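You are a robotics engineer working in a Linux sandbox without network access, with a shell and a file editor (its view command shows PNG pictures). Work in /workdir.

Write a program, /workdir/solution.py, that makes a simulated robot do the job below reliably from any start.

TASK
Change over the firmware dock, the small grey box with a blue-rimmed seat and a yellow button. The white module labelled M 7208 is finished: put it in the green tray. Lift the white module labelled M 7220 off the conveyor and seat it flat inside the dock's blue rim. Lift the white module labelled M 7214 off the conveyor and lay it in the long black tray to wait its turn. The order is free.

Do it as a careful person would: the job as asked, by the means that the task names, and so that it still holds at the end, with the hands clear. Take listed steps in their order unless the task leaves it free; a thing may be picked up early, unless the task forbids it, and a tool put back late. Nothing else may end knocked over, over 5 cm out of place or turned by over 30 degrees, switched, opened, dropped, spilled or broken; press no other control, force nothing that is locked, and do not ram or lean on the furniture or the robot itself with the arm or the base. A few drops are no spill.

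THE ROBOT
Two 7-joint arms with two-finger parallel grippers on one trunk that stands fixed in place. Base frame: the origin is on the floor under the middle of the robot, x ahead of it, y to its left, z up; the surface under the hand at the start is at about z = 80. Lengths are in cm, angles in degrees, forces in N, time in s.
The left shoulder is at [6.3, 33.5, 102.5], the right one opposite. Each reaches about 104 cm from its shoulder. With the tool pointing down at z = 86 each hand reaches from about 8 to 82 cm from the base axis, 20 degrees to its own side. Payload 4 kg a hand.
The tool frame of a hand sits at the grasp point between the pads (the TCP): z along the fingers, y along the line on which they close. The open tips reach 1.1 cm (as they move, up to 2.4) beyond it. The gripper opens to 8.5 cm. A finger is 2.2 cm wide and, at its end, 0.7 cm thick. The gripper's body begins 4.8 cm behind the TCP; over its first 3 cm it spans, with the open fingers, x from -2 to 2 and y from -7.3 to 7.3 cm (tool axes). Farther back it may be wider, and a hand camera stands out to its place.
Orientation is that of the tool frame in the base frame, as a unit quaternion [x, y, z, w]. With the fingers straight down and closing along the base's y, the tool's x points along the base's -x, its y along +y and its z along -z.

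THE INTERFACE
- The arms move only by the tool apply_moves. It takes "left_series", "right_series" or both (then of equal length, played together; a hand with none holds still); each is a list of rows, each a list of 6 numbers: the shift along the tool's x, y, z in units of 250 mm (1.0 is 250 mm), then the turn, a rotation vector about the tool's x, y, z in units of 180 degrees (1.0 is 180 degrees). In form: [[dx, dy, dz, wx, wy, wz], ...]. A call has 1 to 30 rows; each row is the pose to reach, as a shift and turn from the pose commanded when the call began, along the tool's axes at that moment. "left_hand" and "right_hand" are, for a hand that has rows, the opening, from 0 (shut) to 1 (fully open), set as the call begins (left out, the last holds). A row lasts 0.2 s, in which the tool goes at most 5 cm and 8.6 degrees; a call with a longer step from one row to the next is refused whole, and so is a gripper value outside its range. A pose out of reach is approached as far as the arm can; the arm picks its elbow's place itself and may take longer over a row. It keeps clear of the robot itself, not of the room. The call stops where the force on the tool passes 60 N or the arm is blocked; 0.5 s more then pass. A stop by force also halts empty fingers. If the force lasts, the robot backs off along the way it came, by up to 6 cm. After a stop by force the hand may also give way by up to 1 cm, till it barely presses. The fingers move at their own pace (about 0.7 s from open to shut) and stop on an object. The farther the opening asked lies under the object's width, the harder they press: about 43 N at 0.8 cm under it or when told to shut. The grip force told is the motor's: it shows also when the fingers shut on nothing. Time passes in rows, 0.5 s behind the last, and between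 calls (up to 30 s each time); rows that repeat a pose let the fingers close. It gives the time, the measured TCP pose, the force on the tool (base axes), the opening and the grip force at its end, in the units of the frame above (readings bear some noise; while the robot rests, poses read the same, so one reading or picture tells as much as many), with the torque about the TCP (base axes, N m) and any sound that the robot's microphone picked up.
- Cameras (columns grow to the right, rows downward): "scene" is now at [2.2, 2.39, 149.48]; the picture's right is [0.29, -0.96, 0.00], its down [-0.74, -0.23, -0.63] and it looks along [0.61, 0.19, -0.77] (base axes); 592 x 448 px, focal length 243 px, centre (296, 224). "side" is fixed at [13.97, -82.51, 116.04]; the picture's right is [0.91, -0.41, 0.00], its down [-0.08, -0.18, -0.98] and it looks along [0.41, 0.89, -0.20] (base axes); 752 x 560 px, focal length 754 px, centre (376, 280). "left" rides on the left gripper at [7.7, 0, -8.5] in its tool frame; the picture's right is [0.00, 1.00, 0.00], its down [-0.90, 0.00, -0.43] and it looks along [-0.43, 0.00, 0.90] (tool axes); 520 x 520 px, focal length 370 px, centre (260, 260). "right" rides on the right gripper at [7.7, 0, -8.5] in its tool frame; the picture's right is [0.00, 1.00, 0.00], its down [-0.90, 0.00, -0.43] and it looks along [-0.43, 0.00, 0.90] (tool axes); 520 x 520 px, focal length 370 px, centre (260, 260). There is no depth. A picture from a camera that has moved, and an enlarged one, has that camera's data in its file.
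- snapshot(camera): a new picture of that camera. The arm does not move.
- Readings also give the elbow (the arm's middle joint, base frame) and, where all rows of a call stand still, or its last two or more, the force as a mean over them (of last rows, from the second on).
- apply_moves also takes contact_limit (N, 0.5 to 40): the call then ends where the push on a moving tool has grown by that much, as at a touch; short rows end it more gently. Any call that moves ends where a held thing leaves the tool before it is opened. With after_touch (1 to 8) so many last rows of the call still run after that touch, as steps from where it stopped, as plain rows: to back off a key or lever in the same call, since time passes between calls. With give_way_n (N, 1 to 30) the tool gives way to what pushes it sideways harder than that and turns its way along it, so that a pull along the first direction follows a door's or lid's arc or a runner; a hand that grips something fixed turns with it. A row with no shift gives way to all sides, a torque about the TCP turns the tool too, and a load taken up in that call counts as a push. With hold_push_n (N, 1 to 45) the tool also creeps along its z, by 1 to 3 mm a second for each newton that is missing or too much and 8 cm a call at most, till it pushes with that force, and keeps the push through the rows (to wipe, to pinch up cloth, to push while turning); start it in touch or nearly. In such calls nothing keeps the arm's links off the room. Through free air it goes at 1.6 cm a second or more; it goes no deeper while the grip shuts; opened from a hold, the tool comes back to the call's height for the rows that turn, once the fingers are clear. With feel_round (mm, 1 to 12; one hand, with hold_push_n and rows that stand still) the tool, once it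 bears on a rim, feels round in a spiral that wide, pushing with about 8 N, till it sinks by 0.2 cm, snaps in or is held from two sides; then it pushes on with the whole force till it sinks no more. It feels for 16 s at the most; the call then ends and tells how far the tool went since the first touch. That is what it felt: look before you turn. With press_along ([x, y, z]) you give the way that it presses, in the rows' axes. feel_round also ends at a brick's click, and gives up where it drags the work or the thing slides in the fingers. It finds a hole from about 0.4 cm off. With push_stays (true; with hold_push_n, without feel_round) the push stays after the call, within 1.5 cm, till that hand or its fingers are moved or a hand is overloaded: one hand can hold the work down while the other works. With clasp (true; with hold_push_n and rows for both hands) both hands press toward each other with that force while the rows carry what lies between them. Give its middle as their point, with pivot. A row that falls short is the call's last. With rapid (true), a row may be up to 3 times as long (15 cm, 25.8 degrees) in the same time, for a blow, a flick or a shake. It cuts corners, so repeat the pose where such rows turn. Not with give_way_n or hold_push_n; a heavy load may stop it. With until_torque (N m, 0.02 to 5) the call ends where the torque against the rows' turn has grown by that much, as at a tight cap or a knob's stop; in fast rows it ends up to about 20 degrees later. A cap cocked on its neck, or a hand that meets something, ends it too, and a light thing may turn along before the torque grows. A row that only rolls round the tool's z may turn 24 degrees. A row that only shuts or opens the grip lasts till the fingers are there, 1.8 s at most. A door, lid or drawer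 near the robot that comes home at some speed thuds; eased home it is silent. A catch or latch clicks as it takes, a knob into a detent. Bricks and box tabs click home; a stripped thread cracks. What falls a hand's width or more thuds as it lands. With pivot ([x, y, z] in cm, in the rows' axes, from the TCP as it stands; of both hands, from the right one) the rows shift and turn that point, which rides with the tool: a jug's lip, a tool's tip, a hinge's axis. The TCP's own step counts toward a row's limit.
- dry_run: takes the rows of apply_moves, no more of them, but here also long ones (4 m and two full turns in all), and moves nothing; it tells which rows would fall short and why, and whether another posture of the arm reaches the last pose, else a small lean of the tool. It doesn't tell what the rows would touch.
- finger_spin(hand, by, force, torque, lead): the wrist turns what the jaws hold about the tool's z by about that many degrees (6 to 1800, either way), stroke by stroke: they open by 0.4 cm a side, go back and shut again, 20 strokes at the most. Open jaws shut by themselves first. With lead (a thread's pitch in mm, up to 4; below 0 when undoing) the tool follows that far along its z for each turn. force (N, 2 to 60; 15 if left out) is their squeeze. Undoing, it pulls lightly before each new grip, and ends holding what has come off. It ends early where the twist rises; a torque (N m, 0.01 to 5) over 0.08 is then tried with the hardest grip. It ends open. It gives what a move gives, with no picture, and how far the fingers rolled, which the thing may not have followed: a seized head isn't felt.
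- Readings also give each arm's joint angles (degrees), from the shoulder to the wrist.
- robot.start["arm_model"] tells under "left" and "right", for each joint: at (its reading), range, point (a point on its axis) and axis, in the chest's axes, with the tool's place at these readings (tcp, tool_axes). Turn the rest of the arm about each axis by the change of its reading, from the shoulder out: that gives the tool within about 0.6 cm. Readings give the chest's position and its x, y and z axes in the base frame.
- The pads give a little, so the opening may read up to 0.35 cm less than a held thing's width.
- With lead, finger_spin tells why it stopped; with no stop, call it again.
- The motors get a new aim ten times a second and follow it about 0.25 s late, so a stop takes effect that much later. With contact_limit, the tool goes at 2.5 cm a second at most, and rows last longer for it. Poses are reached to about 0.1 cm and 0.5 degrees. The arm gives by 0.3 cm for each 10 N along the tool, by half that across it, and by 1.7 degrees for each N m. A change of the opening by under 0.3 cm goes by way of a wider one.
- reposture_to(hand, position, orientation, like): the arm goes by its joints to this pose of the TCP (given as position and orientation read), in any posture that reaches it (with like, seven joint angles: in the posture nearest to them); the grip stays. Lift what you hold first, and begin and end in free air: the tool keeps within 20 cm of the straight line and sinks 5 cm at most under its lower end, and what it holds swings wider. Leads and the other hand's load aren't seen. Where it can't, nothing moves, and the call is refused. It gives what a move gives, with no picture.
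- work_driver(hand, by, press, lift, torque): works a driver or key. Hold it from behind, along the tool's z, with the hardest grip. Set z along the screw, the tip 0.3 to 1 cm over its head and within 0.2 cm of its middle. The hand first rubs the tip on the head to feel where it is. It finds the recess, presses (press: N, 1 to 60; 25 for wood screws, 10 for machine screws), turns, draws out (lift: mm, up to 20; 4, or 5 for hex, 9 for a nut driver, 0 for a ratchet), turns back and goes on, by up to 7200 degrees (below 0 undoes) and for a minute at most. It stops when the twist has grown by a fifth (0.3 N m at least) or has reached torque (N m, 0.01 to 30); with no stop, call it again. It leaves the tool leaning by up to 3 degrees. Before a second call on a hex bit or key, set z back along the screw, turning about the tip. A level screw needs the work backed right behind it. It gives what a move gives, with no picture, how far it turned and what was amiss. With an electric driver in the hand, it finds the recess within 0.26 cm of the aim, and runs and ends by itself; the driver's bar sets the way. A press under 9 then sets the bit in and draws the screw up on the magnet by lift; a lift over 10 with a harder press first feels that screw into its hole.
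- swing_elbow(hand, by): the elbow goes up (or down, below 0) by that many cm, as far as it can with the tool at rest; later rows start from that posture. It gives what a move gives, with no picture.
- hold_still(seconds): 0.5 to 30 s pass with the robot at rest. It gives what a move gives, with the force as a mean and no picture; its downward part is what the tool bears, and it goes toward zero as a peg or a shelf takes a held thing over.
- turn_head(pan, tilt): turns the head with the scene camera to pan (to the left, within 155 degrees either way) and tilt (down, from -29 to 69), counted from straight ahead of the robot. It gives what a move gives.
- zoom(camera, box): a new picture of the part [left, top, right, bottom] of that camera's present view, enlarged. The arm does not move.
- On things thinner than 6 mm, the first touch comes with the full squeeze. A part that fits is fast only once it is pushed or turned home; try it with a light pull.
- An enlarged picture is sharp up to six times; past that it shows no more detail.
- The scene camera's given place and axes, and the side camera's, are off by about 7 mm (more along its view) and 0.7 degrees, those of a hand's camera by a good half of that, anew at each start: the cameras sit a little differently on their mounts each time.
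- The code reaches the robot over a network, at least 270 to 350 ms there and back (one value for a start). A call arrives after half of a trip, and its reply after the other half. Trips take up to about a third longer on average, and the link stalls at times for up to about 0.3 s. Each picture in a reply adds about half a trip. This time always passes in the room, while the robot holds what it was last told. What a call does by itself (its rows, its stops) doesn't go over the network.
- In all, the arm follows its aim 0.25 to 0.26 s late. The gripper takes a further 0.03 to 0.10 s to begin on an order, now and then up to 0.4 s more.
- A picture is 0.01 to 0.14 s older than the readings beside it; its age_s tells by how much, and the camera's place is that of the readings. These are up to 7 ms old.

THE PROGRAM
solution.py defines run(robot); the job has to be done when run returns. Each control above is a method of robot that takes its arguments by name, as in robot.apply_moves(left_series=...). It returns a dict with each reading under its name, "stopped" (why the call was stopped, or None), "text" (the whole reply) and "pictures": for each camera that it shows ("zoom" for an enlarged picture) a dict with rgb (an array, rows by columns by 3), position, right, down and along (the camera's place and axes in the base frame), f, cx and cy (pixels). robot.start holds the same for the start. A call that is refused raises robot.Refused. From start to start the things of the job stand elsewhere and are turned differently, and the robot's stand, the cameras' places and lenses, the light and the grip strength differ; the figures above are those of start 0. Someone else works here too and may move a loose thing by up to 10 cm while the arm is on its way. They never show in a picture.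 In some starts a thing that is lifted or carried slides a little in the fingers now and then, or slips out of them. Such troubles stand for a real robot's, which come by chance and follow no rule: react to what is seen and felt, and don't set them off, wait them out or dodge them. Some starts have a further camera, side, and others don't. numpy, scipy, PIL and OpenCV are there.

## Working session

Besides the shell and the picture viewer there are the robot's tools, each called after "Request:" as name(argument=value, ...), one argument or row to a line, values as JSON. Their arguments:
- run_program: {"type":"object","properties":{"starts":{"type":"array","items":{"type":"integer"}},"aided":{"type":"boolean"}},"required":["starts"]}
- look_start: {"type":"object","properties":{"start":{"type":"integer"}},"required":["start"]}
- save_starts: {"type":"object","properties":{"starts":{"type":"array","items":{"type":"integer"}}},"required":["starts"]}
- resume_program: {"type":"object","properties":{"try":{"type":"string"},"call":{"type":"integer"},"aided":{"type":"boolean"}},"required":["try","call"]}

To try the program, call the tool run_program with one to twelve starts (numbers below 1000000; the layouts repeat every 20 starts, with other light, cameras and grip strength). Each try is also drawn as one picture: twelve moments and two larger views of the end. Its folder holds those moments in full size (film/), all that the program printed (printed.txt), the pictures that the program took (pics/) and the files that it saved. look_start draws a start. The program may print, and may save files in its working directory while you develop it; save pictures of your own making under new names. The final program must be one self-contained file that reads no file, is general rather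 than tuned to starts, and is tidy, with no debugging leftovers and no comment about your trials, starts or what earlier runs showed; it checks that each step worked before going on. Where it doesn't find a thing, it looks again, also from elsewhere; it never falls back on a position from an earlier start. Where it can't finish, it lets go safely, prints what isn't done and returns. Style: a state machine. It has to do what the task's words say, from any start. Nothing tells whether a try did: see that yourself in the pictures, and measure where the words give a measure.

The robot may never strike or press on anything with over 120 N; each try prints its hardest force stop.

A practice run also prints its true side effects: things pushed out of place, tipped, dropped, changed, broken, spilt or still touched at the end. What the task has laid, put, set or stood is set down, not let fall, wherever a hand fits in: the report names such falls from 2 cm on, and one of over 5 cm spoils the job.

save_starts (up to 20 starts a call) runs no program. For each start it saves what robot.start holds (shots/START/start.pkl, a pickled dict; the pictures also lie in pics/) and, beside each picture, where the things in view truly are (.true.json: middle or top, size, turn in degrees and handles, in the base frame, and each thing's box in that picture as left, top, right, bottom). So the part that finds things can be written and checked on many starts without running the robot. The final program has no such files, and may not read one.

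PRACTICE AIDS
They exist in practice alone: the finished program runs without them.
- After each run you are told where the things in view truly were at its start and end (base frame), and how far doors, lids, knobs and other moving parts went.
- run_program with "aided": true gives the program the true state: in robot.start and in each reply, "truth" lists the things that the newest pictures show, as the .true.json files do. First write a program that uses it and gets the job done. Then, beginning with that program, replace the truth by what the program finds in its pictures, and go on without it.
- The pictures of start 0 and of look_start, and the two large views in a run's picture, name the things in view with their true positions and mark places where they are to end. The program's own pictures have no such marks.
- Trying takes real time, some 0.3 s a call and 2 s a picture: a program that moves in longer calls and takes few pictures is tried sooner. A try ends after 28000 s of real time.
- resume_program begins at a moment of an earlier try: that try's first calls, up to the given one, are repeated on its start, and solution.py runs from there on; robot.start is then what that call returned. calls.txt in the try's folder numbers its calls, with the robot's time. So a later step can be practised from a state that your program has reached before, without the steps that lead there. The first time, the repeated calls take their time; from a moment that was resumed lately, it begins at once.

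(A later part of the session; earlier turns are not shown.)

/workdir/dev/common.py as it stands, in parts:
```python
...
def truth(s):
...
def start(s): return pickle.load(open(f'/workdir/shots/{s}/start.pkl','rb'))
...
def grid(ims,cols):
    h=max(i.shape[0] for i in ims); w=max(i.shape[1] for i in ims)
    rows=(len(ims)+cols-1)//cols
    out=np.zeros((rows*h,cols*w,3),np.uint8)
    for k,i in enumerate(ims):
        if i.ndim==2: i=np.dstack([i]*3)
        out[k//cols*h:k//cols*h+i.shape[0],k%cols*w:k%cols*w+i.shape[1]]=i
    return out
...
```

View /workdir/view/a.png

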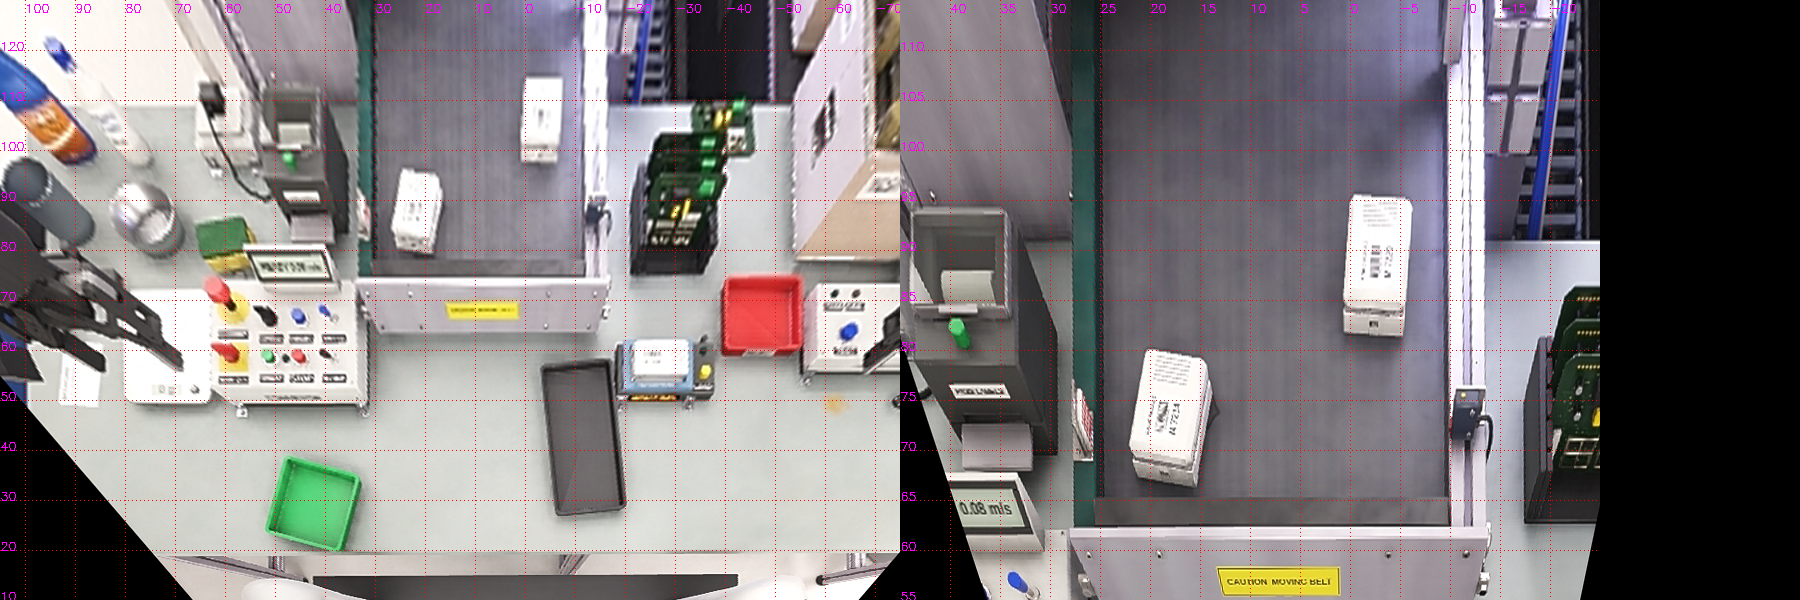

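```bash
cd /workdir; cat > dev/reach.py <<'E'
import sys; sys.path.insert(0,'dev')
from common import *
from scipy.spatial.transform import Rotation as Rot
import itertools
S={'L':np.array([6.3,33.5,102.5]),'R':np.array([6.3,-33.5,102.5])}
def best(p,yaw,A,PH,TH,off=2.0):
    b=(999,)
    for h,e,a,ph,th in itertools.product('LR',(0,180),A,PH,TH):
        psi=np.radians(yaw+e+a); f=np.array([np.cos(psi),np.sin(psi),0]); l=np.array([-f[1],f[0],0]); up=np.array([0,0,1.])
        t,r=np.radians([th,ph])
        z=np.sin(t)*f+np.cos(t)*(np.sin(r)*l-np.cos(r)*up)
        W=np.array([p[0],p[1],92])-off*f-30.95*z
        d=np.linalg.norm(W-S[h])
        if d<b[0]: b=(round(d,1),h,e,a,ph,th)
    return b
for s in range(20):
    for k,o in enumerate([o for o in truth(s) if o['name']=='radio module' and o['centre'][2]>90]):
        c=o['centre']
        print(s,k,c[:2],o['yaw'],best(c,o['yaw'],[0],[0],range(0,46,5),1.5),best(c,o['yaw'],[0],[0],range(0,61,5)),best(c,o['yaw'],[-15,0,15],[0],range(0,56,5)),best(c,o['yaw'],[-15,0,15],[-10,0,10],range(0,56,5)))
E
python3 dev/reach.py | sed 's/np.float64//g'
```

```text
0 0 [89.9, -3.0] -4.0 ((69.2), 'R', 0, 0, 0, 45) ((64.0), 'R', 0, 0, 0, 60) ((62.5), 'R', 0, 15, 0, 55) ((61.9), 'R', 0, 15, 10, 55)
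0 1 [74.5, 18.0] -11.0 ((47.9), 'L', 0, 0, 0, 45) ((41.5), 'L', 0, 0, 0, 60) ((43.2), 'L', 0, 0, 0, 55) ((43.1), 'L', 0, 0, -10, 55)
1 0 [71.1, 3.0] 98.0 ((63.0), 'L', 180, 0, 0, 45) ((61.0), 'L', 180, 0, 0, 60) ((54.9), 'L', 180, 15, 0, 55) ((52.2), 'L', 180, 15, 10, 55)
1 1 [91.0, 20.8] -157.0 ((67.8), 'L', 180, 0, 0, 45) ((63.1), 'L', 180, 0, 0, 60) ((60.4), 'L', 180, -15, 0, 55) ((59.2), 'L', 180, -15, -10, 55)
2 0 [96.1, 14.6] 139.0 ((73.1), 'L', 180, 0, 0, 45) ((68.2), 'L', 180, 0, 0, 60) ((66.0), 'L', 180, 15, 0, 55) ((65.0), 'L', 180, 15, 10, 55)
2 1 [75.3, 3.9] 75.0 ((65.7), 'R', 0, 0, 0, 45) ((62.5), 'R', 0, 0, 0, 60) ((57.5), 'R', 0, -15, 0, 55) ((55.3), 'R', 0, -15, -10, 55)
3 0 [76.6, -0.5] -156.0 ((55.5), 'R', 180, 0, 0, 45) ((49.1), 'R', 180, 0, 0, 60) ((50.8), 'R', 180, 0, 0, 55) ((50.8), 'R', 180, 0, 10, 55)
3 1 [92.8, -0.3] 135.0 ((73.0), 'L', 180, 0, 0, 45) ((67.7), 'L', 180, 0, 0, 60) ((66.4), 'L', 180, 15, 0, 55) ((65.7), 'L', 180, 15, 10, 55)
4 0 [86.5, -1.0] -167.0 ((64.6), 'R', 180, 0, 0, 45) ((58.5), 'R', 180, 0, 0, 60) ((59.8), 'R', 180, 15, 0, 55) ((59.4), 'R', 180, 15, -10, 55)
4 1 [79.9, 10.8] 154.0 ((55.2), 'L', 180, 0, 0, 45) ((49.0), 'L', 180, 0, 0, 60) ((50.4), 'L', 180, 15, 0, 55) ((50.0), 'L', 180, 15, -10, 55)
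5 0 [82.2, 20.0] -74.0 ((71.0), 'L', 0, 0, 0, 45) ((69.6), 'L', 0, 0, 0, 60) ((63.0), 'L', 0, 15, 0, 55) ((60.2), 'L', 0, 15, 10, 55)
5 1 [81.3, 3.2] -143.0 ((61.8), 'R', 180, 0, 0, 45) ((55.7), 'R', 180, 0, 0, 60) ((56.7), 'R', 180, -15, 0, 55) ((56.4), 'R', 180, -15, 10, 55)
6 0 [80.2, -4.5] -7.0 ((60.9), 'R', 0, 0, 0, 45) ((56.0), 'R', 0, 0, 0, 60) ((53.7), 'R', 0, 15, 0, 55) ((52.6), 'R', 0, 15, 10, 55)
6 1 [82.9, 6.2] 152.0 ((59.4), 'L', 180, 0, 0, 45) ((53.2), 'L', 180, 0, 0, 60) ((54.7), 'L', 180, 15, 0, 55) ((54.2), 'L', 180, 15, -10, 55)
7 0 [69.7, -1.6] -78.0 ((60.9), 'L', 0, 0, 0, 45) ((58.0), 'L', 0, 0, 0, 60) ((52.6), 'L', 0, 15, 0, 55) ((50.2), 'L', 0, 15, 10, 55)
7 1 [82.7, 5.9] 173.0 ((59.8), 'L', 180, 0, 0, 45) ((53.8), 'L', 180, 0, 0, 60) ((54.4), 'L', 180, -15, 0, 55) ((54.3), 'L', 180, -15, 10, 55)
8 0 [80.3, 8.6] -94.0 ((75.6), 'R', 180, 0, 0, 45) ((73.4), 'R', 180, 0, 0, 60) ((67.5), 'R', 180, -15, 0, 55) ((64.9), 'R', 180, -15, -10, 55)
8 1 [85.6, 20.9] -16.0 ((58.3), 'L', 0, 0, 0, 45) ((52.1), 'L', 0, 0, 0, 60) ((53.7), 'L', 0, 0, 0, 55) ((53.2), 'L', 0, 0, 10, 55)
9 0 [87.3, -2.9] 79.0 ((77.8), 'R', 0, 0, 0, 45) ((75.7), 'R', 0, 0, 0, 60) ((69.6), 'R', 0, -15, 0, 55) ((67.0), 'R', 0, -15, -10, 55)
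9 1 [80.9, 16.1] -124.0 ((69.5), 'R', 180, 0, 0, 45) ((64.1), 'R', 180, 0, 0, 60) ((63.0), 'R', 180, -15, 0, 55) ((61.9), 'L', 180, -15, -10, 55)
10 0 [77.1, 15.9] 100.0 ((67.9), 'L', 180, 0, 0, 45) ((66.9), 'L', 180, 0, 0, 60) ((60.1), 'L', 180, 15, 0, 55) ((57.2), 'L', 180, 15, 10, 55)
10 1 [91.9, 9.9] -44.0 ((70.1), 'L', 0, 0, 0, 45) ((65.2), 'L', 0, 0, 0, 60) ((63.0), 'L', 0, 15, 0, 55) ((62.0), 'L', 0, 15, 10, 55)
11 0 [70.9, 1.7] -114.0 ((57.9), 'R', 180, 0, 0, 45) ((53.9), 'R', 180, 0, 0, 60) ((49.9), 'R', 180, -15, 0, 55) ((48.2), 'R', 180, -15, -10, 55)
11 1 [83.7, 2.8] 38.0 ((63.9), 'R', 0, 0, 0, 45) ((58.0), 'R', 0, 0, 0, 60) ((58.6), 'R', 0, -15, 0, 55) ((58.5), 'R', 0, -15, 10, 55)
12 0 [80.4, -13.9] 65.0 ((65.2), 'R', 0, 0, 0, 45) ((62.5), 'R', 0, 0, 0, 60) ((57.0), 'R', 0, -15, 0, 55) ((54.6), 'R', 0, -15, -10, 55)
12 1 [86.5, -0.8] 25.0 ((64.3), 'R', 0, 0, 0, 45) ((58.1), 'R', 0, 0, 0, 60) ((59.7), 'R', 0, 0, 0, 55) ((59.6), 'R', 0, 0, -10, 55)
13 0 [83.3, 10.7] -59.0 ((66.0), 'L', 0, 0, 0, 45) ((62.4), 'L', 0, 0, 0, 60) ((57.9), 'L', 0, 15, 0, 55) ((55.9), 'L', 0, 15, 10, 55)
13 1 [81.3, -1.5] 177.0 ((62.5), 'R', 180, 0, 0, 45) ((57.3), 'L', 180, 0, 0, 60) ((55.4), 'R', 180, 15, 0, 55) ((54.6), 'R', 180, 15, 10, 55)
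14 0 [69.2, -9.7] 177.0 ((48.2), 'R', 180, 0, 0, 45) ((42.8), 'R', 180, 0, 0, 60) ((41.1), 'R', 180, 15, 0, 55) ((40.4), 'R', 180, 15, 10, 55)
14 1 [74.7, 2.1] 103.0 ((64.7), 'L', 180, 0, 0, 45) ((62.2), 'L', 180, 0, 0, 60) ((56.5), 'L', 180, 15, 0, 55) ((54.0), 'L', 180, 15, 10, 55)
15 0 [74.2, 18.7] -131.0 ((62.8), 'L', 180, 0, 0, 45) ((57.9), 'R', 180, 0, 0, 60) ((54.8), 'L', 180, -15, 0, 55) ((52.0), 'L', 180, -15, -10, 55)
15 1 [88.7, 0.5] -67.0 ((75.0), 'L', 0, 0, 0, 45) ((71.6), 'L', 0, 0, 0, 60) ((66.9), 'L', 0, 15, 0, 55) ((64.9), 'L', 0, 15, 10, 55)
16 0 [77.3, -4.3] 114.0 ((64.7), 'L', 180, 0, 0, 45) ((60.6), 'L', 180, 0, 0, 60) ((56.7), 'L', 180, 15, 0, 55) ((55.1), 'L', 180, 15, 10, 55)
16 1 [85.0, 9.1] -52.0 ((65.6), 'L', 0, 0, 0, 45) ((61.2), 'L', 0, 0, 0, 60) ((57.9), 'L', 0, 15, 0, 55) ((56.4), 'L', 0, 15, 10, 55)
17 0 [85.4, -4.1] 1.0 ((63.8), 'R', 0, 0, 0, 45) ((58.2), 'R', 0, 0, 0, 60) ((57.6), 'R', 0, 15, 0, 55) ((57.3), 'R', 0, 15, 10, 55)
17 1 [71.9, 19.6] 120.0 ((55.5), 'L', 180, 0, 0, 45) ((52.6), 'L', 180, 0, 0, 60) ((47.1), 'L', 180, 15, 0, 55) ((44.7), 'L', 180, 15, 10, 55)
18 0 [70.6, -5.8] 172.0 ((52.7), 'R', 180, 0, 0, 45) ((48.1), 'R', 180, 0, 0, 60) ((45.0), 'R', 180, 15, 0, 55) ((43.7), 'R', 180, 15, 10, 55)
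18 1 [72.9, 14.1] 12.0 ((51.3), 'L', 0, 0, 0, 45) ((46.3), 'L', 0, 0, 0, 60) ((43.8), 'L', 0, -15, 0, 55) ((42.7), 'L', 0, -15, -10, 55)
19 0 [80.2, 4.4] 141.0 ((58.7), 'L', 180, 0, 0, 45) ((52.9), 'L', 180, 0, 0, 60) ((52.6), 'L', 180, 15, 0, 55) ((52.5), 'L', 180, 15, 10, 55)
19 1 [66.6, -7.6] 52.0 ((47.9), 'R', 0, 0, 0, 45) ((43.0), 'R', 0, 0, 0, 60) ((40.3), 'R', 0, -15, 0, 55) ((39.1), 'R', 0, -15, -10, 55)
```

```bash
cd /workdir; cat > dev/probe_lib.py <<'E'
import numpy as np, pickle, time
from scipy.spatial.transform import Rotation as Rot
SH={'left':np.array([6.3,33.5,102.5]),'right':np.array([6.3,-33.5,102.5])}
FLIP=np.diag([1.,-1,-1])
def wrap(a): return (a+180)%360-180
def att(psi,th=0,ph=0): return Rot.from_euler('ZXY',[psi,ph,-th],degrees=True).as_matrix()@FLIP
def angles(R):
    a=Rot.from_matrix(R@FLIP).as_euler('ZXY',degrees=True); return a[0],-a[2],a[1]
def proj(c,p):
    d=np.array(p)-c['position']; z=d@c['along']; return c['cx']+c['f']*(d@c['right'])/z, c['cy']+c['f']*(d@c['down'])/z
class P:
    def __init__(s,robot): s.robot=robot; s.r=robot.start; s.out=[]
    def pose(s,h): return np.array(s.r[h+'_position']), Rot.from_quat(s.r[h+'_orientation']).as_matrix()
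    def az(s,h,p,R):
        w=p-30.95*R[:,2]-SH[h]; return np.degrees(np.arctan2(w[1],w[0]))
    def go(s,h,p,psi,th=0,ph=0,step=4.,**k):
        p=np.array(p,float); p0,R0=s.pose(h); a0=np.array(angles(R0))
        r0=s.az(h,p0,R0); r1=s.az(h,p,att(psi,th,ph))
        j7=s.r[h+'_joint angles'][6]*(1 if h=='right' else -1)
        h0=j7+wrap(a0[0]-r0-j7); h1=wrap(psi-r1)
        d=wrap(psi-a0[0])
        if abs(d)>45: d=h1-h0+r1-r0
        da=np.array([d,th-a0[1],ph-a0[2]])
        n=int(max(np.linalg.norm(p-p0)/step,np.linalg.norm(da)/7))+1
        W=[(p0+(p-p0)*t,att(*(a0+da*t))) for t in np.arange(1,n+1)/n]
        for i in range(0,n,24):
            rows=[list(np.r_[R0.T@(q-p0)/25,Rot.from_matrix(R0.T@R).as_rotvec()/np.pi]) for q,R in W[i:i+24]]
            s.r=s.robot.apply_moves(**{h+'_series':rows},**k); p0,R0=W[min(i+23,n-1)]
            ex=[l for l in s.r['text'].split('\n') if not l.startswith(('left_','right_','chest','head','time'))]
            print(h,p,psi,th,'->',s.r[h+'_position'],np.round(angles(s.pose(h)[1]),1),s.r[h+'_joint angles'],s.r[h+'_contact_force'],s.r['stopped'],ex)
            if s.r['stopped']: break
    def grip(s,h,w):
        s.r=s.robot.apply_moves(**{h+'_series':[[0]*6],h+'_hand':w/8.5}); print('grip',w,s.r['time_s'],s.r[h+'_grip_width'],s.r[h+'_grip_force'],s.r[h+'_contact_force'],s.r[h+'_position'])
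    def keep(s,tag,c,q):
        c=dict(c); c['tag']=tag; c['read']={k:v for k,v in s.r.items() if k not in('pictures','text','truth','arm_model')}; c['truth']=q.get('truth'); s.out.append(c); return c
    def snap(s,cam,tag):
        q=s.robot.snapshot(camera=cam); return s.keep(cam+':'+tag,q['pictures'][cam],q)
    def zoom(s,cam,c,p,size,tag):
        u,v=proj(c,p); H,Wd=c['rgb'].shape[:2]; a=size*Wd/H
        u=np.clip(u,a,Wd-a); v=np.clip(v,size,H-size)
        q=s.robot.zoom(camera=cam,box=[int(u-a),int(v-size),int(u+a),int(v+size)]); return s.keep(cam+':zoom:'+tag,q['pictures']['zoom'],q)
    def save(s): pickle.dump(s.out,open('out.pkl','wb'))
E
cat dev/probe_lib.py > solution.py; cat >> solution.py <<'E'
def run(robot):
    s=P(robot); T=robot.start['truth']
    T=T['things'] if isinstance(T,dict) else T
    D=np.array([t['top'] for t in T if t['name']=='firmware dock seat'][0])
    side=robot.start['pictures']['side']
    s.go('left',[25,55,118],-150)
    s.snap('left','fingers')
    s.go('right',[35,-30,112],150)
    s.snap('right','fingers')
    for psi,th,hgt in [(170,0,12),(90,0,12),(0,0,12),(-90,0,12),(-90,25,12),(0,30,12),(90,45,10),(90,20,6)]:
        R=att(psi,th); cam=R@np.array([-0.43,0,0.9]); 
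        c=D+[0,0,2]-cam*(hgt+11); p=c-R@np.array([7.7,0,-8.5])+R[:,0]*-2
        if psi==170 or hgt<12: s.go('right',p+[0,0,5],psi,th)
        s.go('right',p,psi,th)
        c=s.snap('right','dock')
    s.zoom('right',c,D+[0,0,3],140,'face')
    s.go('right',D+[0,0,10],90,0)
    s.go('right',D+[0,0,3.2],90,0,step=1.5)
    s.snap('right','open'); s.zoom('side',side,D+[0,0,10],130,'open')
    s.grip('right',0)
    s.snap('right','held'); s.zoom('side',side,D+[0,0,4],60,'held')
    s.go('right',D+[0,0,14],90,0,step=1.5)
    print(robot.hold_still(seconds=1)['text'])
    s.snap('right','held'); s.zoom('side',side,D+[0,0,22],170,'held')
    s.go('right',D+[0,0,14],0,0)
    s.zoom('side',side,D+[0,0,22],170,'held')
    s.go('right',D+[0,0,14],90,0)
    s.go('right',D+[0,1.5,6],90,0)
    s.go('right',D+[0,1.5,2.5],90,0,step=.3,contact_limit=5)
    print(s.r['text'])
    s.go('right',D+[0,0,6],90,0)
    s.go('right',D+[0,0,2.5],90,0,step=.3,contact_limit=5)
    s.grip('right',7.6)
    s.go('right',D+[0,0,10],90,0)
    s.grip('right',8.5)
    s.go('right',D+[0,-8,11],90,45)
    s.go('right',D+[0,0,3.5],90,45,step=1.5)
    s.snap('right','open45'); s.zoom('side',side,D+[0,-5,8],130,'open45')
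    s.grip('right',0)
    s.go('right',D+[0,0,14],90,45,step=1.5)
    s.snap('right','held45')
    s.go('right',[35,-40,90],0,45)
    s.go('right',[35,-40,82.],0,45,step=.4,contact_limit=5)
    s.snap('right','down45')
    s.grip('right',8.5)
    s.go('right',[30,-40,90],0,45)
    s.snap('right','bench')
    s.go('right',D+[0,-6,14],90,20)
    c=s.snap('right','empty')
    s.zoom('right',c,D,160,'empty')
    s.save()
E
```

```text
(no output)
```

Request:
run_program(
  starts=[0,7],
  aided=true,
)

```text
start 0: the program ran to its end; ended at 97 s after 62 calls; force stops 0; side effects: white part was dropped, not set down; radio module was let fall 7 cm into its place; picture: runs/003_start0/film.png
truly, at the start (base frame, cm): radio module middle [55.0, -25.5, 84.0], turned -90.0 degrees; green pass tray top [28.9, 41.4, 80.4], turned 74.0 degrees; radio module middle [89.9, -3.0, 91.5], turned -4.0 degrees; firmware dock seat top [55.0, -25.5, 82.5], turned -90.0 degrees; radio module middle [74.5, 18.0, 91.5], turned -11.0 degrees; black parts tray top [41.9, -11.4, 80.4], turned -174.0 degrees; parts tray middle [41.9, -11.4, 81.1], turned -174.0 degrees; belt direction switch middle [52.8, 35.0, 88.6], turned to -25.0 degrees (shut -25.0, open 25.0)
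truly, at the end (base frame, cm): radio module middle [40.9, -35.9, 81.5], turned -151.0 degrees; green pass tray top [28.9, 41.4, 80.4], turned 74.0 degrees; radio module middle [89.9, -3.0, 91.5], turned -4.0 degrees; firmware dock seat top [55.0, -25.5, 82.5], turned -90.0 degrees; radio module middle [74.5, 18.0, 91.5], turned -11.0 degrees; black parts tray top [41.9, -11.4, 80.4], turned -174.0 degrees; firmware button middle [53.5, -34.5, 83.3], slid to -0.0 (shut 0.0, open 0.4); reject tray middle [65.7, -46.5, 81.2], turned -90.0 degrees; parts tray middle [41.9, -11.4, 81.1], turned -174.0 degrees; circuit board middle [80.2, -28.5, 86.1], turned -90.0 degrees; board rack middle [82.7, -28.5, 83.0], turned -90.0 degrees; circuit board middle [83.7, -28.5, 86.1], turned -90.0 degrees; pass tray middle [28.9, 41.4, 81.2], turned 74.0 degrees; circuit board middle [87.2, -28.5, 86.1], turned -90.0 degrees; main switch middle [54.5, 53.5, 87.4], turned to 90.0 degrees (shut 0.0, open 90.0); belt start button middle [54.0, 46.5, 86.8], slid to -0.0 (shut 0.0, open 0.4)
truly, parts that move: belt direction switch turns from -25 (shut) to 25 (open) degrees: -25 at the start, -25 to -25 on the way, -25 at the end; main switch turns from 0 (shut) to 90 (open) degrees: 90 at the start, 90 to 90 on the way, 90 at the end; belt start button slides from 0 (shut) to 4 (open) mm: -0 at the start, -0 to -0 on the way, -0 at the end; belt stop button slides from 0 (shut) to 4 (open) mm: -0 at the start, -0 to -0 on the way, -0 at the end; firmware button slides from 0 (shut) to 4 (open) mm: -0 at the start, -0 to -0 on the way, -0 at the end; test button slides from 0 (shut) to 4 (open) mm: -0 at the start, -0 to -0 on the way, -0 at the end; lid a lever turns from -25 (shut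) to 25 (open) degrees: 25 at the start, 25 to 25 on the way, 25 at the end
.0, 83.0, -37.9, 78.5, 129.0] [-0.5, -0.4, -0.6] None ["right joints allow a turn about the tool's z of: [320.0, -120.0]"]
right [ 55.  -25.5  86. ] 90 45 -> [55.07, -25.53, 85.9] [89.8 44.8  0.2] [-21.6, 46.9, -8.4, 92.3, -42.4, 62.6, 132.3] [-0.4, 0.0, 0.5] None ["right joints allow a turn about the tool's z of: [330.0, -130.0]"]
grip 0 78.5 6.22 42.1 [-0.4, -0.4, -0.2] [55.07, -25.58, 85.95]
right [ 55.  -25.5  96.5] 90 45 -> [54.99, -25.45, 96.55] [90.2 45.1  0.1] [-21.1, 37.2, -7.6, 87.4, -40.5, 74.1, 122.7] [1.6, 0.1, -0.8] None ["right joints allow a turn about the tool's z of: [320.0, -140.0]"]
right [ 35. -40.  90.] 0 45 -> [41.67, -35.05, 92.2] [30.4 44.9 -0.2] [-43.1, 13.8, -5.8, 145.1, -89.0, 39.6, 149.5] [1.1, -0.2, -1.2] None ['right hand out of reach, approached as far as the arm can: row 9 (row 9: joint 4 at its end (1 is at the shoulder); short by 0.9 cm and 3.0 degrees)', "right joints allow a turn about the tool's z of: [320.0, -20.0]"]
right [ 35. -40.  82.] 0 45 -> [41.5, -35.36, 91.62] [28.8 45.2 -0.1] [-89.5, 32.9, -70.0, 145.1, -118.7, 7.7, 176.6] [-0.8, 0.3, -0.8] None ['right hand out of reach, approached as far as the arm can: row 3 (row 3: joint 4, 7 at its end (1 is at the shoulder); short by 0.5 cm and 1.0 degrees)', "right joints allow a turn about the tool's z of: [360.0, -20.0]"]
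right [ 35. -40.  82.] 0 45 -> [41.53, -35.68, 91.44] [28.4 44.6  0.1] [-89.2, 32.7, -69.4, 144.8, -118.4, 7.4, 176.0] [-0.8, -0.3, -0.3] None ['right hand out of reach, approached as far as the arm can: row 2 (row 2: joint 4, 7 at its end (1 is at the shoulder); short by 0.5 cm and 1.0 degrees)', "right joints allow a turn about the tool's z of: [360.0, -20.0]"]
grip 8.5 91.0 8.47 0.1 [0.3, 0.3, 0.0] [41.53, -35.68, 91.44]
right [ 30. -40.  90.] 0 45 -> [41.46, -35.81, 91.43] [27.8 44.7  0.5] [-89.8, 33.1, -69.8, 144.9, -118.3, 7.2, 175.6] [-0.4, -0.9, -0.6] None ['right hand out of reach, approached as far as the arm can: row 1 (row 1: joint 4, 7 at its end (1 is at the shoulder); short by 2.4 cm and 5.0 degrees)', "right joints allow a turn about the tool's z of: [360.0, -20.0]"]
right [ 55.  -31.5  96.5] 90 20 -> [48.53, -33.54, 94.08] [60.6 31.8  0.2] [-43.0, 103.3, -148.9, 112.1, -97.1, -117.5, 175.6] [-0.4, -0.4, -0.2] None ['right hand out of reach, approached as far as the arm can: row 6 (row 6: joint 6, 7 at its end (1 is at the shoulder); short by 1.1 cm and 5.0 degrees)', "right joints allow a turn about the tool's z of: [360.0, 0.0]"]

start 7: the program ran to its end; ended at 100 s after 62 calls; force stops 0; side effects: white part was dropped, not set down; radio module was let fall 7 cm into its place; picture: runs/003_start7/film.png
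truly, at the start (base frame, cm): radio module middle [55.0, -25.5, 84.0], turned -90.0 degrees; green pass tray top [31.0, 33.1, 80.4], turned -3.0 degrees; radio module middle [69.7, -1.6, 91.5], turned -78.0 degrees; firmware dock seat top [55.0, -25.5, 82.5], turned -90.0 degrees; radio module middle [82.7, 5.9, 91.5], turned 173.0 degrees; black parts tray top [50.1, 2.2, 80.4], turned -84.0 degrees; belt direction switch middle [52.8, 35.0, 88.6], turned to -25.0 degrees (shut -25.0, open 25.0); shuttle switch middle [60.3, 35.0, 88.6], turned to -25.0 degrees (shut -25.0, open 25.0); belt stop button middle [54.0, 41.0, 86.8], slid to -0.0 (shut 0.0, open 0.4); pass tray middle [31.0, 33.1, 81.2], turned -3.0 degrees; firmware button middle [53.5, -34.5, 83.3], slid to -0.0 (shut 0.0, open 0.4); parts tray middle [50.1, 2.2, 81.1], turned -84.0 degrees; belt start button middle [54.0, 46.5, 86.8], slid to -0.0 (shut 0.0, open 0.4); reset button middle [61.2, 41.0, 86.8], slid to -0.0 (shut 0.0, open 0.4); belt speed dial middle [61.2, 46.5, 87.2], turned to 90.0 degrees (shut 0.0, open 180.0); circuit board middle [72.5, -28.5, 86.1], turned -90.0 degrees
truly, at the end (base frame, cm): radio module middle [41.0, -36.2, 81.5], turned -154.0 degrees; green pass tray top [31.0, 33.1, 80.4], turned -3.0 degrees; radio module middle [69.7, -1.6, 91.5], turned -78.0 degrees; firmware dock seat top [55.0, -25.5, 82.5], turned -90.0 degrees; radio module middle [82.7, 5.9, 91.5], turned 173.0 degrees; black parts tray top [50.1, 2.2, 80.4], turned -84.0 degrees; firmware button middle [53.5, -34.5, 83.3], slid to -0.0 (shut 0.0, open 0.4); circuit board middle [72.5, -28.5, 86.1], turned -90.0 degrees; reject tray middle [58.0, -46.5, 81.2], turned -90.0 degrees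; circuit board middle [76.0, -28.5, 86.1], turned -90.0 degrees; board rack middle [75.0, -28.5, 83.0], turned -90.0 degrees; circuit board middle [79.5, -28.5, 86.1], turned -90.0 degrees; test button middle [59.0, -60.0, 85.8], slid to -0.0 (shut 0.0, open 0.4); parts tray middle [50.1, 2.2, 81.1], turned -84.0 degrees; main switch middle [54.5, 53.5, 87.4], turned to 90.0 degrees (shut 0.0, open 90.0); belt start button middle [54.0, 46.5, 86.8], slid to -0.0 (shut 0.0, open 0.4)
truly, parts that move: belt direction switch turns from -25 (shut) to 25 (open) degrees: -25 at the start, -25 to -25 on the way, -25 at the end; shuttle switch turns from -25 (shut) to 25 (open) degrees: -25 at the start, -25 to -25 on the way, -25 at the end; belt stop button slides from 0 (shut) to 4 (open) mm: -0 at the start, -0 to -0 on the way, -0 at the end; firmware button slides from 0 (shut) to 4 (open) mm: -0 at the start, -0 to -0 on the way, -0 at the end; belt start button slides from 0 (shut) to 4 (open) mm: -0 at the start, -0 to -0 on the way, -0 at the end; reset button slides from 0 (shut) to 4 (open) mm: -0 at the start, -0 to -0 on the way, -0 at the end; belt speed dial turns from 0 (shut) to 180 (open) degrees: 90 at the start, 90 to 90 on the way, 90 at the end; main switch turns from 0 (shut) to 90 (open) degrees: 90 at the start, 90 to 90 on the way, 90 at the end
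 tool's z of: [310.0, -140.0]"]
grip 8.5 74.1 8.5 0.0 [0.9, 0.2, 0.1] [55.01, -25.62, 92.41]
right [ 55.  -33.5  93.5] 90 45 -> [54.91, -33.39, 93.49] [89.8 44.8 -0.2] [-54.9, 58.6, -62.8, 82.5, 5.2, 67.3, 94.3] [0.0, -0.5, -0.1] None ["right joints allow a turn about the tool's z of: [310.0, -120.0]"]
right [ 55.  -25.5  86. ] 90 45 -> [55.07, -25.41, 86.19] [90.  45.4  0. ] [-47.7, 63.2, -59.5, 91.2, 6.8, 51.2, 92.3] [0.9, -0.2, -0.5] None ["right joints allow a turn about the tool's z of: [320.0, -130.0]"]
grip 0 83.4 6.23 33.6 [-0.7, 0.4, 3.2] [55.07, -25.41, 86.2]
right [ 55.  -25.5  96.5] 90 45 -> [55.08, -25.52, 96.52] [89.8 44.9  0.2] [-49.3, 54.5, -65.4, 86.1, 3.3, 61.9, 86.6] [0.4, -0.8, -0.4] None ["right joints allow a turn about the tool's z of: [310.0, -140.0]"]
right [ 35. -40.  90.] 0 45 -> [41.19, -35.59, 92.1] [27.9 44.8  0. ] [-93.7, 36.7, -78.0, 145.1, -1.1, -3.0, 57.2] [0.6, 0.0, -1.0] None ['right hand out of reach, approached as far as the arm can: row 10 (row 10: joint 4 at its end (1 is at the shoulder); short by 2.1 cm and 7.0 degrees)', "right joints allow a turn about the tool's z of: [310.0, -200.0]"]
right [ 35. -40.  82.] 0 45 -> [41.21, -35.87, 91.87] [27.3 44.5  0.6] [-93.1, 35.7, -75.8, 144.8, 32.4, -3.0, 23.6] [0.1, 0.0, -0.5] None ['right hand out of reach, approached as far as the arm can: row 2 (row 2: joint 4 at its end (1 is at the shoulder); short by 0.5 cm and 1.0 degrees)', "right joints allow a turn about the tool's z of: [310.0, -200.0]"]
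right [ 35. -40.  82.] 0 45 -> [41.15, -36.07, 91.65] [26.8 44.5  0.5] [-92.4, 34.6, -73.7, 145.1, 45.3, -4.6, 10.9] [0.0, 0.2, -0.7] None ['right hand out of reach, approached as far as the arm can: row 2 (row 2: joint 4 at its end (1 is at the shoulder); short by 0.5 cm and 1.0 degrees)', "right joints allow a turn about the tool's z of: [310.0, -200.0]"]
grip 8.5 94.3 8.5 0.0 [-0.3, 0.5, 0.1] [41.19, -36.14, 91.69]
right [ 30. -40.  90.] 0 45 -> [41.13, -36.17, 91.67] [26.3 44.5  0.5] [-92.5, 34.2, -73.5, 145.3, 45.0, -5.1, 10.8] [-0.4, 0.3, 0.2] None ['right hand out of reach, approached as far as the arm can: row 1 (row 1: joint 4 at its end (1 is at the shoulder); short by 2.9 cm and 6.0 degrees)', "right joints allow a turn about the tool's z of: [310.0, -200.0]"]
right [ 55.  -31.5  96.5] 90 20 -> [54.97, -31.6, 96.51] [90.3 20.3  0.5] [-47.5, 59.2, -86.3, 82.3, 41.7, 80.0, 57.7] [0.3, 0.5, -0.4] None ["right joints allow a turn about the tool's z of: [280.0, -140.0]"]
```

```bash
cd /workdir; cut -c1-230 runs/003_start0/printed.txt | grep -v -E "^(left_|chest|head)" | sed 's/right joints allow a turn about the tool.s z of//' | head -75; python3 -c "
import sys; sys.path.insert(0,'dev')
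from common import *
o=pickle.load(open('runs/003_start0/out.pkl','rb'))
print([(i,c['tag']) for i,c in enumerate(o)])
save('view/a.png',grid([c['rgb'] for c in o if not c['tag'].startswith('side')][:16],4))
save('view/b.png',grid([c['rgb'] for c in o if c['tag'].startswith('side')],3))
"
```

```text
left [ 25.  55. 118.] -150 0 -> [25.15, 55.06, 118.04] [-150.3   -0.     0. ] [42.8, -18.9, 65.6, 85.9, 17.5, 101.5, 175.5] [0.7, -1.1, 0.3] None ["left joints allow a turn about the tool's z of: [30.0, -360.0]"]
right [ 35. -30. 112.] 150 0 -> [34.89, -29.82, 111.93] [150.    0.3  -0.2] [19.2, -3.5, 12.5, 96.3, 0.5, 87.2, 143.3] [0.2, 0.0, -0.3] None [": [320.0, -30.0]"]
right [ 54.81288653 -25.46700685 101.7       ] 170 0 -> [54.98, -25.84, 102.06] [ 1.698e+02 -0.000e+00  1.000e-01] [15.8, 26.7, 12.2, 76.6, -5.4, 77.3, 166.1] [0.0, -1.0, -0.3] None ["right joints allow a turn about the tool's z o
right [ 54.81288653 -25.46700685  96.7       ] 170 0 -> [54.83, -25.39, 96.45] [ 1.702e+02 -1.000e-01  1.000e-01] [15.6, 28.9, 10.8, 83.7, -5.5, 67.9, 166.2] [0.6, 0.5, -0.2] None [":
right [ 55.   -25.31  96.7 ] 90 0 -> [54.94, -25.18, 96.64] [90.2 -0.  -0.2] [28.0, 30.5, 30.7, 83.9, -16.1, 69.7, 94.9] [0.3, -0.7, 0.5] None [": [310.0, -140.0]"]
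right [ 55.19 -25.5   96.7 ] 0 0 -> [55.26, -25.55, 96.76] [-0.5 -0.3  0.1] [38.8, 36.1, 52.7, 83.2, -29.1, 75.3, 15.6] [0.6, -0.2, 0.1] None [": [220.0, -230.0]"]
right [ 55.   -25.69  96.7 ] -90 0 -> [54.91, -25.76, 96.64] [-89.8   0.2   0.5] [47.8, 44.8, 75.1, 85.3, -43.5, 82.5, -61.5] [1.3, -0.4, -0.2] None [": [130.0, -320.0]"]
right [ 55.         -20.51625569  95.63725247] -90 25 -> [55.05, -20.39, 95.76] [-89.9  25.3  -0.2] [61.8, 59.1, 82.2, 74.7, -33.3, 86.5, -79.2] [0.5, 0.1, 0.5] None [": [110.0, -300.
right [ 49.06454483 -25.5         95.16050993] 0 30 -> [49.04, -25.47, 95.15] [-0.  30.   0.4] [64.2, 11.8, 58.0, 127.7, -19.5, 16.9, 7.7] [-0.1, -0.7, 0.6] None [": [240.0, -260.0]"]
right [ 55.         -33.32767207  96.38014898] 90 45 -> [55.05, -33.34, 96.33] [89.8 45.   0.2] [-26.9, 40.2, -4.1, 81.5, -38.3, 81.6, 126.9] [0.6, 0.5, 0.1] None [": [320.0, -130.0]"
right [ 55.         -33.32767207  91.38014898] 90 45 -> [54.99, -33.33, 91.46] [90.1 45.2 -0.2] [-27.5, 44.1, -4.9, 84.6, -38.6, 76.2, 131.5] [-0.4, 0.1, -0.3] None [": [330.0, -120.0
right [ 55.         -30.07160234  95.07248168] 90 20 -> [55.07, -30.14, 95.0] [89.9 19.9  0.2] [-6.5, 31.1, 4.0, 86.1, -23.3, 68.4, 109.6] [0.2, 0.0, -1.1] None [": [320.0, -140.0]"]
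right [ 55.         -30.07160234  90.07248168] 90 20 -> [54.92, -30.1, 90.05] [90.1 20.   0.3] [-7.4, 34.5, 2.7, 90.4, -24.4, 61.2, 112.7] [-0.2, 0.7, 0.9] None [": [320.0, -130.0]"]
right [ 55.  -25.5  92.5] 90 0 -> [55.11, -25.52, 92.45] [90.  -0.3 -0.5] [15.8, 31.3, 11.1, 87.6, -6.2, 61.2, 86.6] [0.9, 0.2, 0.3] None [": [310.0, -140.0]"]
right [ 55.  -25.5  85.7] 90 0 -> [54.84, -25.41, 85.61] [90.   0.2  0. ] [15.5, 36.5, 10.8, 92.9, -8.3, 51.4, 88.4] [-0.5, -0.4, 0.2] None [": [310.0, -140.0]"]
grip 0 44.9 6.23 42.2 [3.2, 0.0, -0.6] [54.89, -25.45, 85.68]
right [ 55.  -25.5  96.5] 90 0 -> [55.05, -25.55, 96.44] [90.  -0.2  0.5] [15.3, 29.5, 10.9, 82.7, -5.7, 68.8, 86.4] [-0.5, 0.0, -1.1] None [": [300.0, -140.0]"]
time_s: 50.2
right_position: [55.07, -25.48, 96.5]
right_orientation: [0.707, 0.707, -0.003, -0.002]
right_contact_force: [0.6, -0.8, -1.0]
right_mean force: [-0.01, -0.01, -0.92]
right_moment: [0.01, -0.02, 0.0]
right_grip_width: 6.23
right_grip_force: 42.0
right_joint angles: [15.3, 29.4, 10.9, 82.7, -5.7, 68.8, 86.3]
right_elbow: [26.2, -27.93, 138.99]
right [ 55.  -25.5  96.5] 0 0 -> [54.97, -25.41, 96.55] [-0.1  0.2  0.5] [29.5, 31.0, 34.1, 84.3, -18.3, 70.0, 6.9] [0.6, -0.1, -1.4] None [": [220.0, -230.0]"]
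right [ 55.  -25.5  96.5] 90 0 -> [55.08, -25.54, 96.47] [90.2 -0.2  0.2] [16.2, 29.4, 12.1, 82.9, -6.1, 68.6, 86.8] [0.3, 0.0, -0.6] None [": [310.0, -140.0]"]
right [ 55.  -24.   88.5] 90 0 -> [55.05, -24.07, 88.58] [90.  -0.1 -0.2] [16.8, 34.4, 10.4, 90.1, -7.0, 55.9, 85.7] [0.0, 0.9, 0.0] None [": [310.0, -140.0]"]
right [ 55. -24.  85.] 90 0 -> [54.98, -23.99, 86.66] [90.   0.2 -0.2] [16.3, 35.9, 9.7, 91.6, -7.4, 53.0, 86.0] [-0.7, -0.6, -0.3] stopped in row 9 (right hand): the force on the tool changed by as much as was asked; the commande
time_s: 62.6
right_position: [54.98, -23.99, 86.66]
right_orientation: [0.707, 0.707, 0.003, 0.0]
right_contact_force: [-0.7, -0.6, -0.3]
right_moment: [0.03, 0.02, -0.02]
right_grip_width: 6.23
right_grip_force: 42.1
right_joint angles: [16.3, 35.9, 9.7, 91.6, -7.4, 53.0, 86.0]
right_elbow: [29.91, -26.5, 136.64]
: [310.0, -140.0]
stopped in row 9 (right hand): the force on the tool changed by as much as was asked; the commanded pose now lies on the row's line, as far along as the tool got
right [ 55.  -25.5  88.5] 90 0 -> [55.05, -25.54, 88.56] [90.  -0.1  0.2] [14.8, 34.4, 9.9, 90.1, -6.6, 56.3, 87.1] [-0.5, -0.4, -1.2] None [": [310.0, -140.0]"]
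right [ 55.  -25.5  85. ] 90 0 -> [55.0, -25.39, 85.68] [90.   0.1 -0.2] [14.3, 36.4, 9.0, 92.6, -7.0, 51.3, 87.3] [0.5, 0.1, 0.4] stopped in row 12 (right hand): the force on the tool changed by as much as was asked; the commande
grip 7.6 68.3 7.6 0.1 [0.6, -0.3, -0.3] [55.0, -25.39, 85.68]
right [ 55.  -25.5  92.5] 90 0 -> [54.79, -25.52, 92.43] [90.1  0.   0.2] [14.3, 31.3, 9.1, 87.5, -5.4, 61.8, 86.1] [0.4, 0.9, -0.6] None [": [310.0, -140.0]"]
grip 8.5 70.8 8.51 0.1 [-0.3, 0.2, -0.8] [54.82, -25.57, 92.34]
right [ 55.  -33.5  93.5] 90 45 -> [55.1, -33.37, 93.69] [90.2 44.7 -0.1] [-27.3, 42.2, -5.0, 83.0, -37.9, 78.5, 129.0] [-0.5, -0.4, -0.6] None [": [320.0, -120.0]"]
right [ 55.  -25.5  86. ] 90 45 -> [55.07, -25.53, 85.9] [89.8 44.8  0.2] [-21.6, 46.9, -8.4, 92.3, -42.4, 62.6, 132.3] [-0.4, 0.0, 0.5] None [": [330.0, -130.0]"]
grip 0 78.5 6.22 42.1 [-0.4, -0.4, -0.2] [55.07, -25.58, 85.95]
right [ 55.  -25.5  96.5] 90 45 -> [54.99, -25.45, 96.55] [90.2 45.1  0.1] [-21.1, 37.2, -7.6, 87.4, -40.5, 74.1, 122.7] [1.6, 0.1, -0.8] None [": [320.0, -140.0]"]
right [ 35. -40.  90.] 0 45 -> [41.67, -35.05, 92.2] [30.4 44.9 -0.2] [-43.1, 13.8, -5.8, 145.1, -89.0, 39.6, 149.5] [1.1, -0.2, -1.2] None ['right hand out of reach, approached as far as the arm can: row 9 (row 9: joint 4 at its 
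right [ 35. -40.  82.] 0 45 -> [41.5, -35.36, 91.62] [28.8 45.2 -0.1] [-89.5, 32.9, -70.0, 145.1, -118.7, 7.7, 176.6] [-0.8, 0.3, -0.8] None ['right hand out of reach, approached as far as the arm can: row 3 (row 3: joint 4, 7 at 
right [ 35. -40.  82.] 0 45 -> [41.53, -35.68, 91.44] [28.4 44.6  0.1] [-89.2, 32.7, -69.4, 144.8, -118.4, 7.4, 176.0] [-0.8, -0.3, -0.3] None ['right hand out of reach, approached as far as the arm can: row 2 (row 2: joint 4, 7 a
grip 8.5 91.0 8.47 0.1 [0.3, 0.3, 0.0] [41.53, -35.68, 91.44]
right [ 30. -40.  90.] 0 45 -> [41.46, -35.81, 91.43] [27.8 44.7  0.5] [-89.8, 33.1, -69.8, 144.9, -118.3, 7.2, 175.6] [-0.4, -0.9, -0.6] None ['right hand out of reach, approached as far as the arm can: row 1 (row 1: joint 4, 7 a
right [ 55.  -31.5  96.5] 90 20 -> [48.53, -33.54, 94.08] [60.6 31.8  0.2] [-43.0, 103.3, -148.9, 112.1, -97.1, -117.5, 175.6] [-0.4, -0.4, -0.2] None ['right hand out of reach, approached as far as the arm can: row 6 (row 6: join
[(0, 'left:fingers'), (1, 'right:fingers'), (2, 'right:dock'), (3, 'right:dock'), (4, 'right:dock'), (5, 'right:dock'), (6, 'right:dock'), (7, 'right:dock'), (8, 'right:dock'), (9, 'right:dock'), (10, 'right:zoom:face'), (11, 'right:open'), (12, 'side:zoom:open'), (13, 'right:held'), (14, 'side:zoom:held'), (15, 'right:held'), (16, 'side:zoom:held'), (17, 'side:zoom:held'), (18, 'right:open45'), (19, 'side:zoom:open45'), (20, 'right:held45'), (21, 'right:down45'), (22, 'right:bench'), (23, 'right:empty'), (24, 'right:zoom:empty')]
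```

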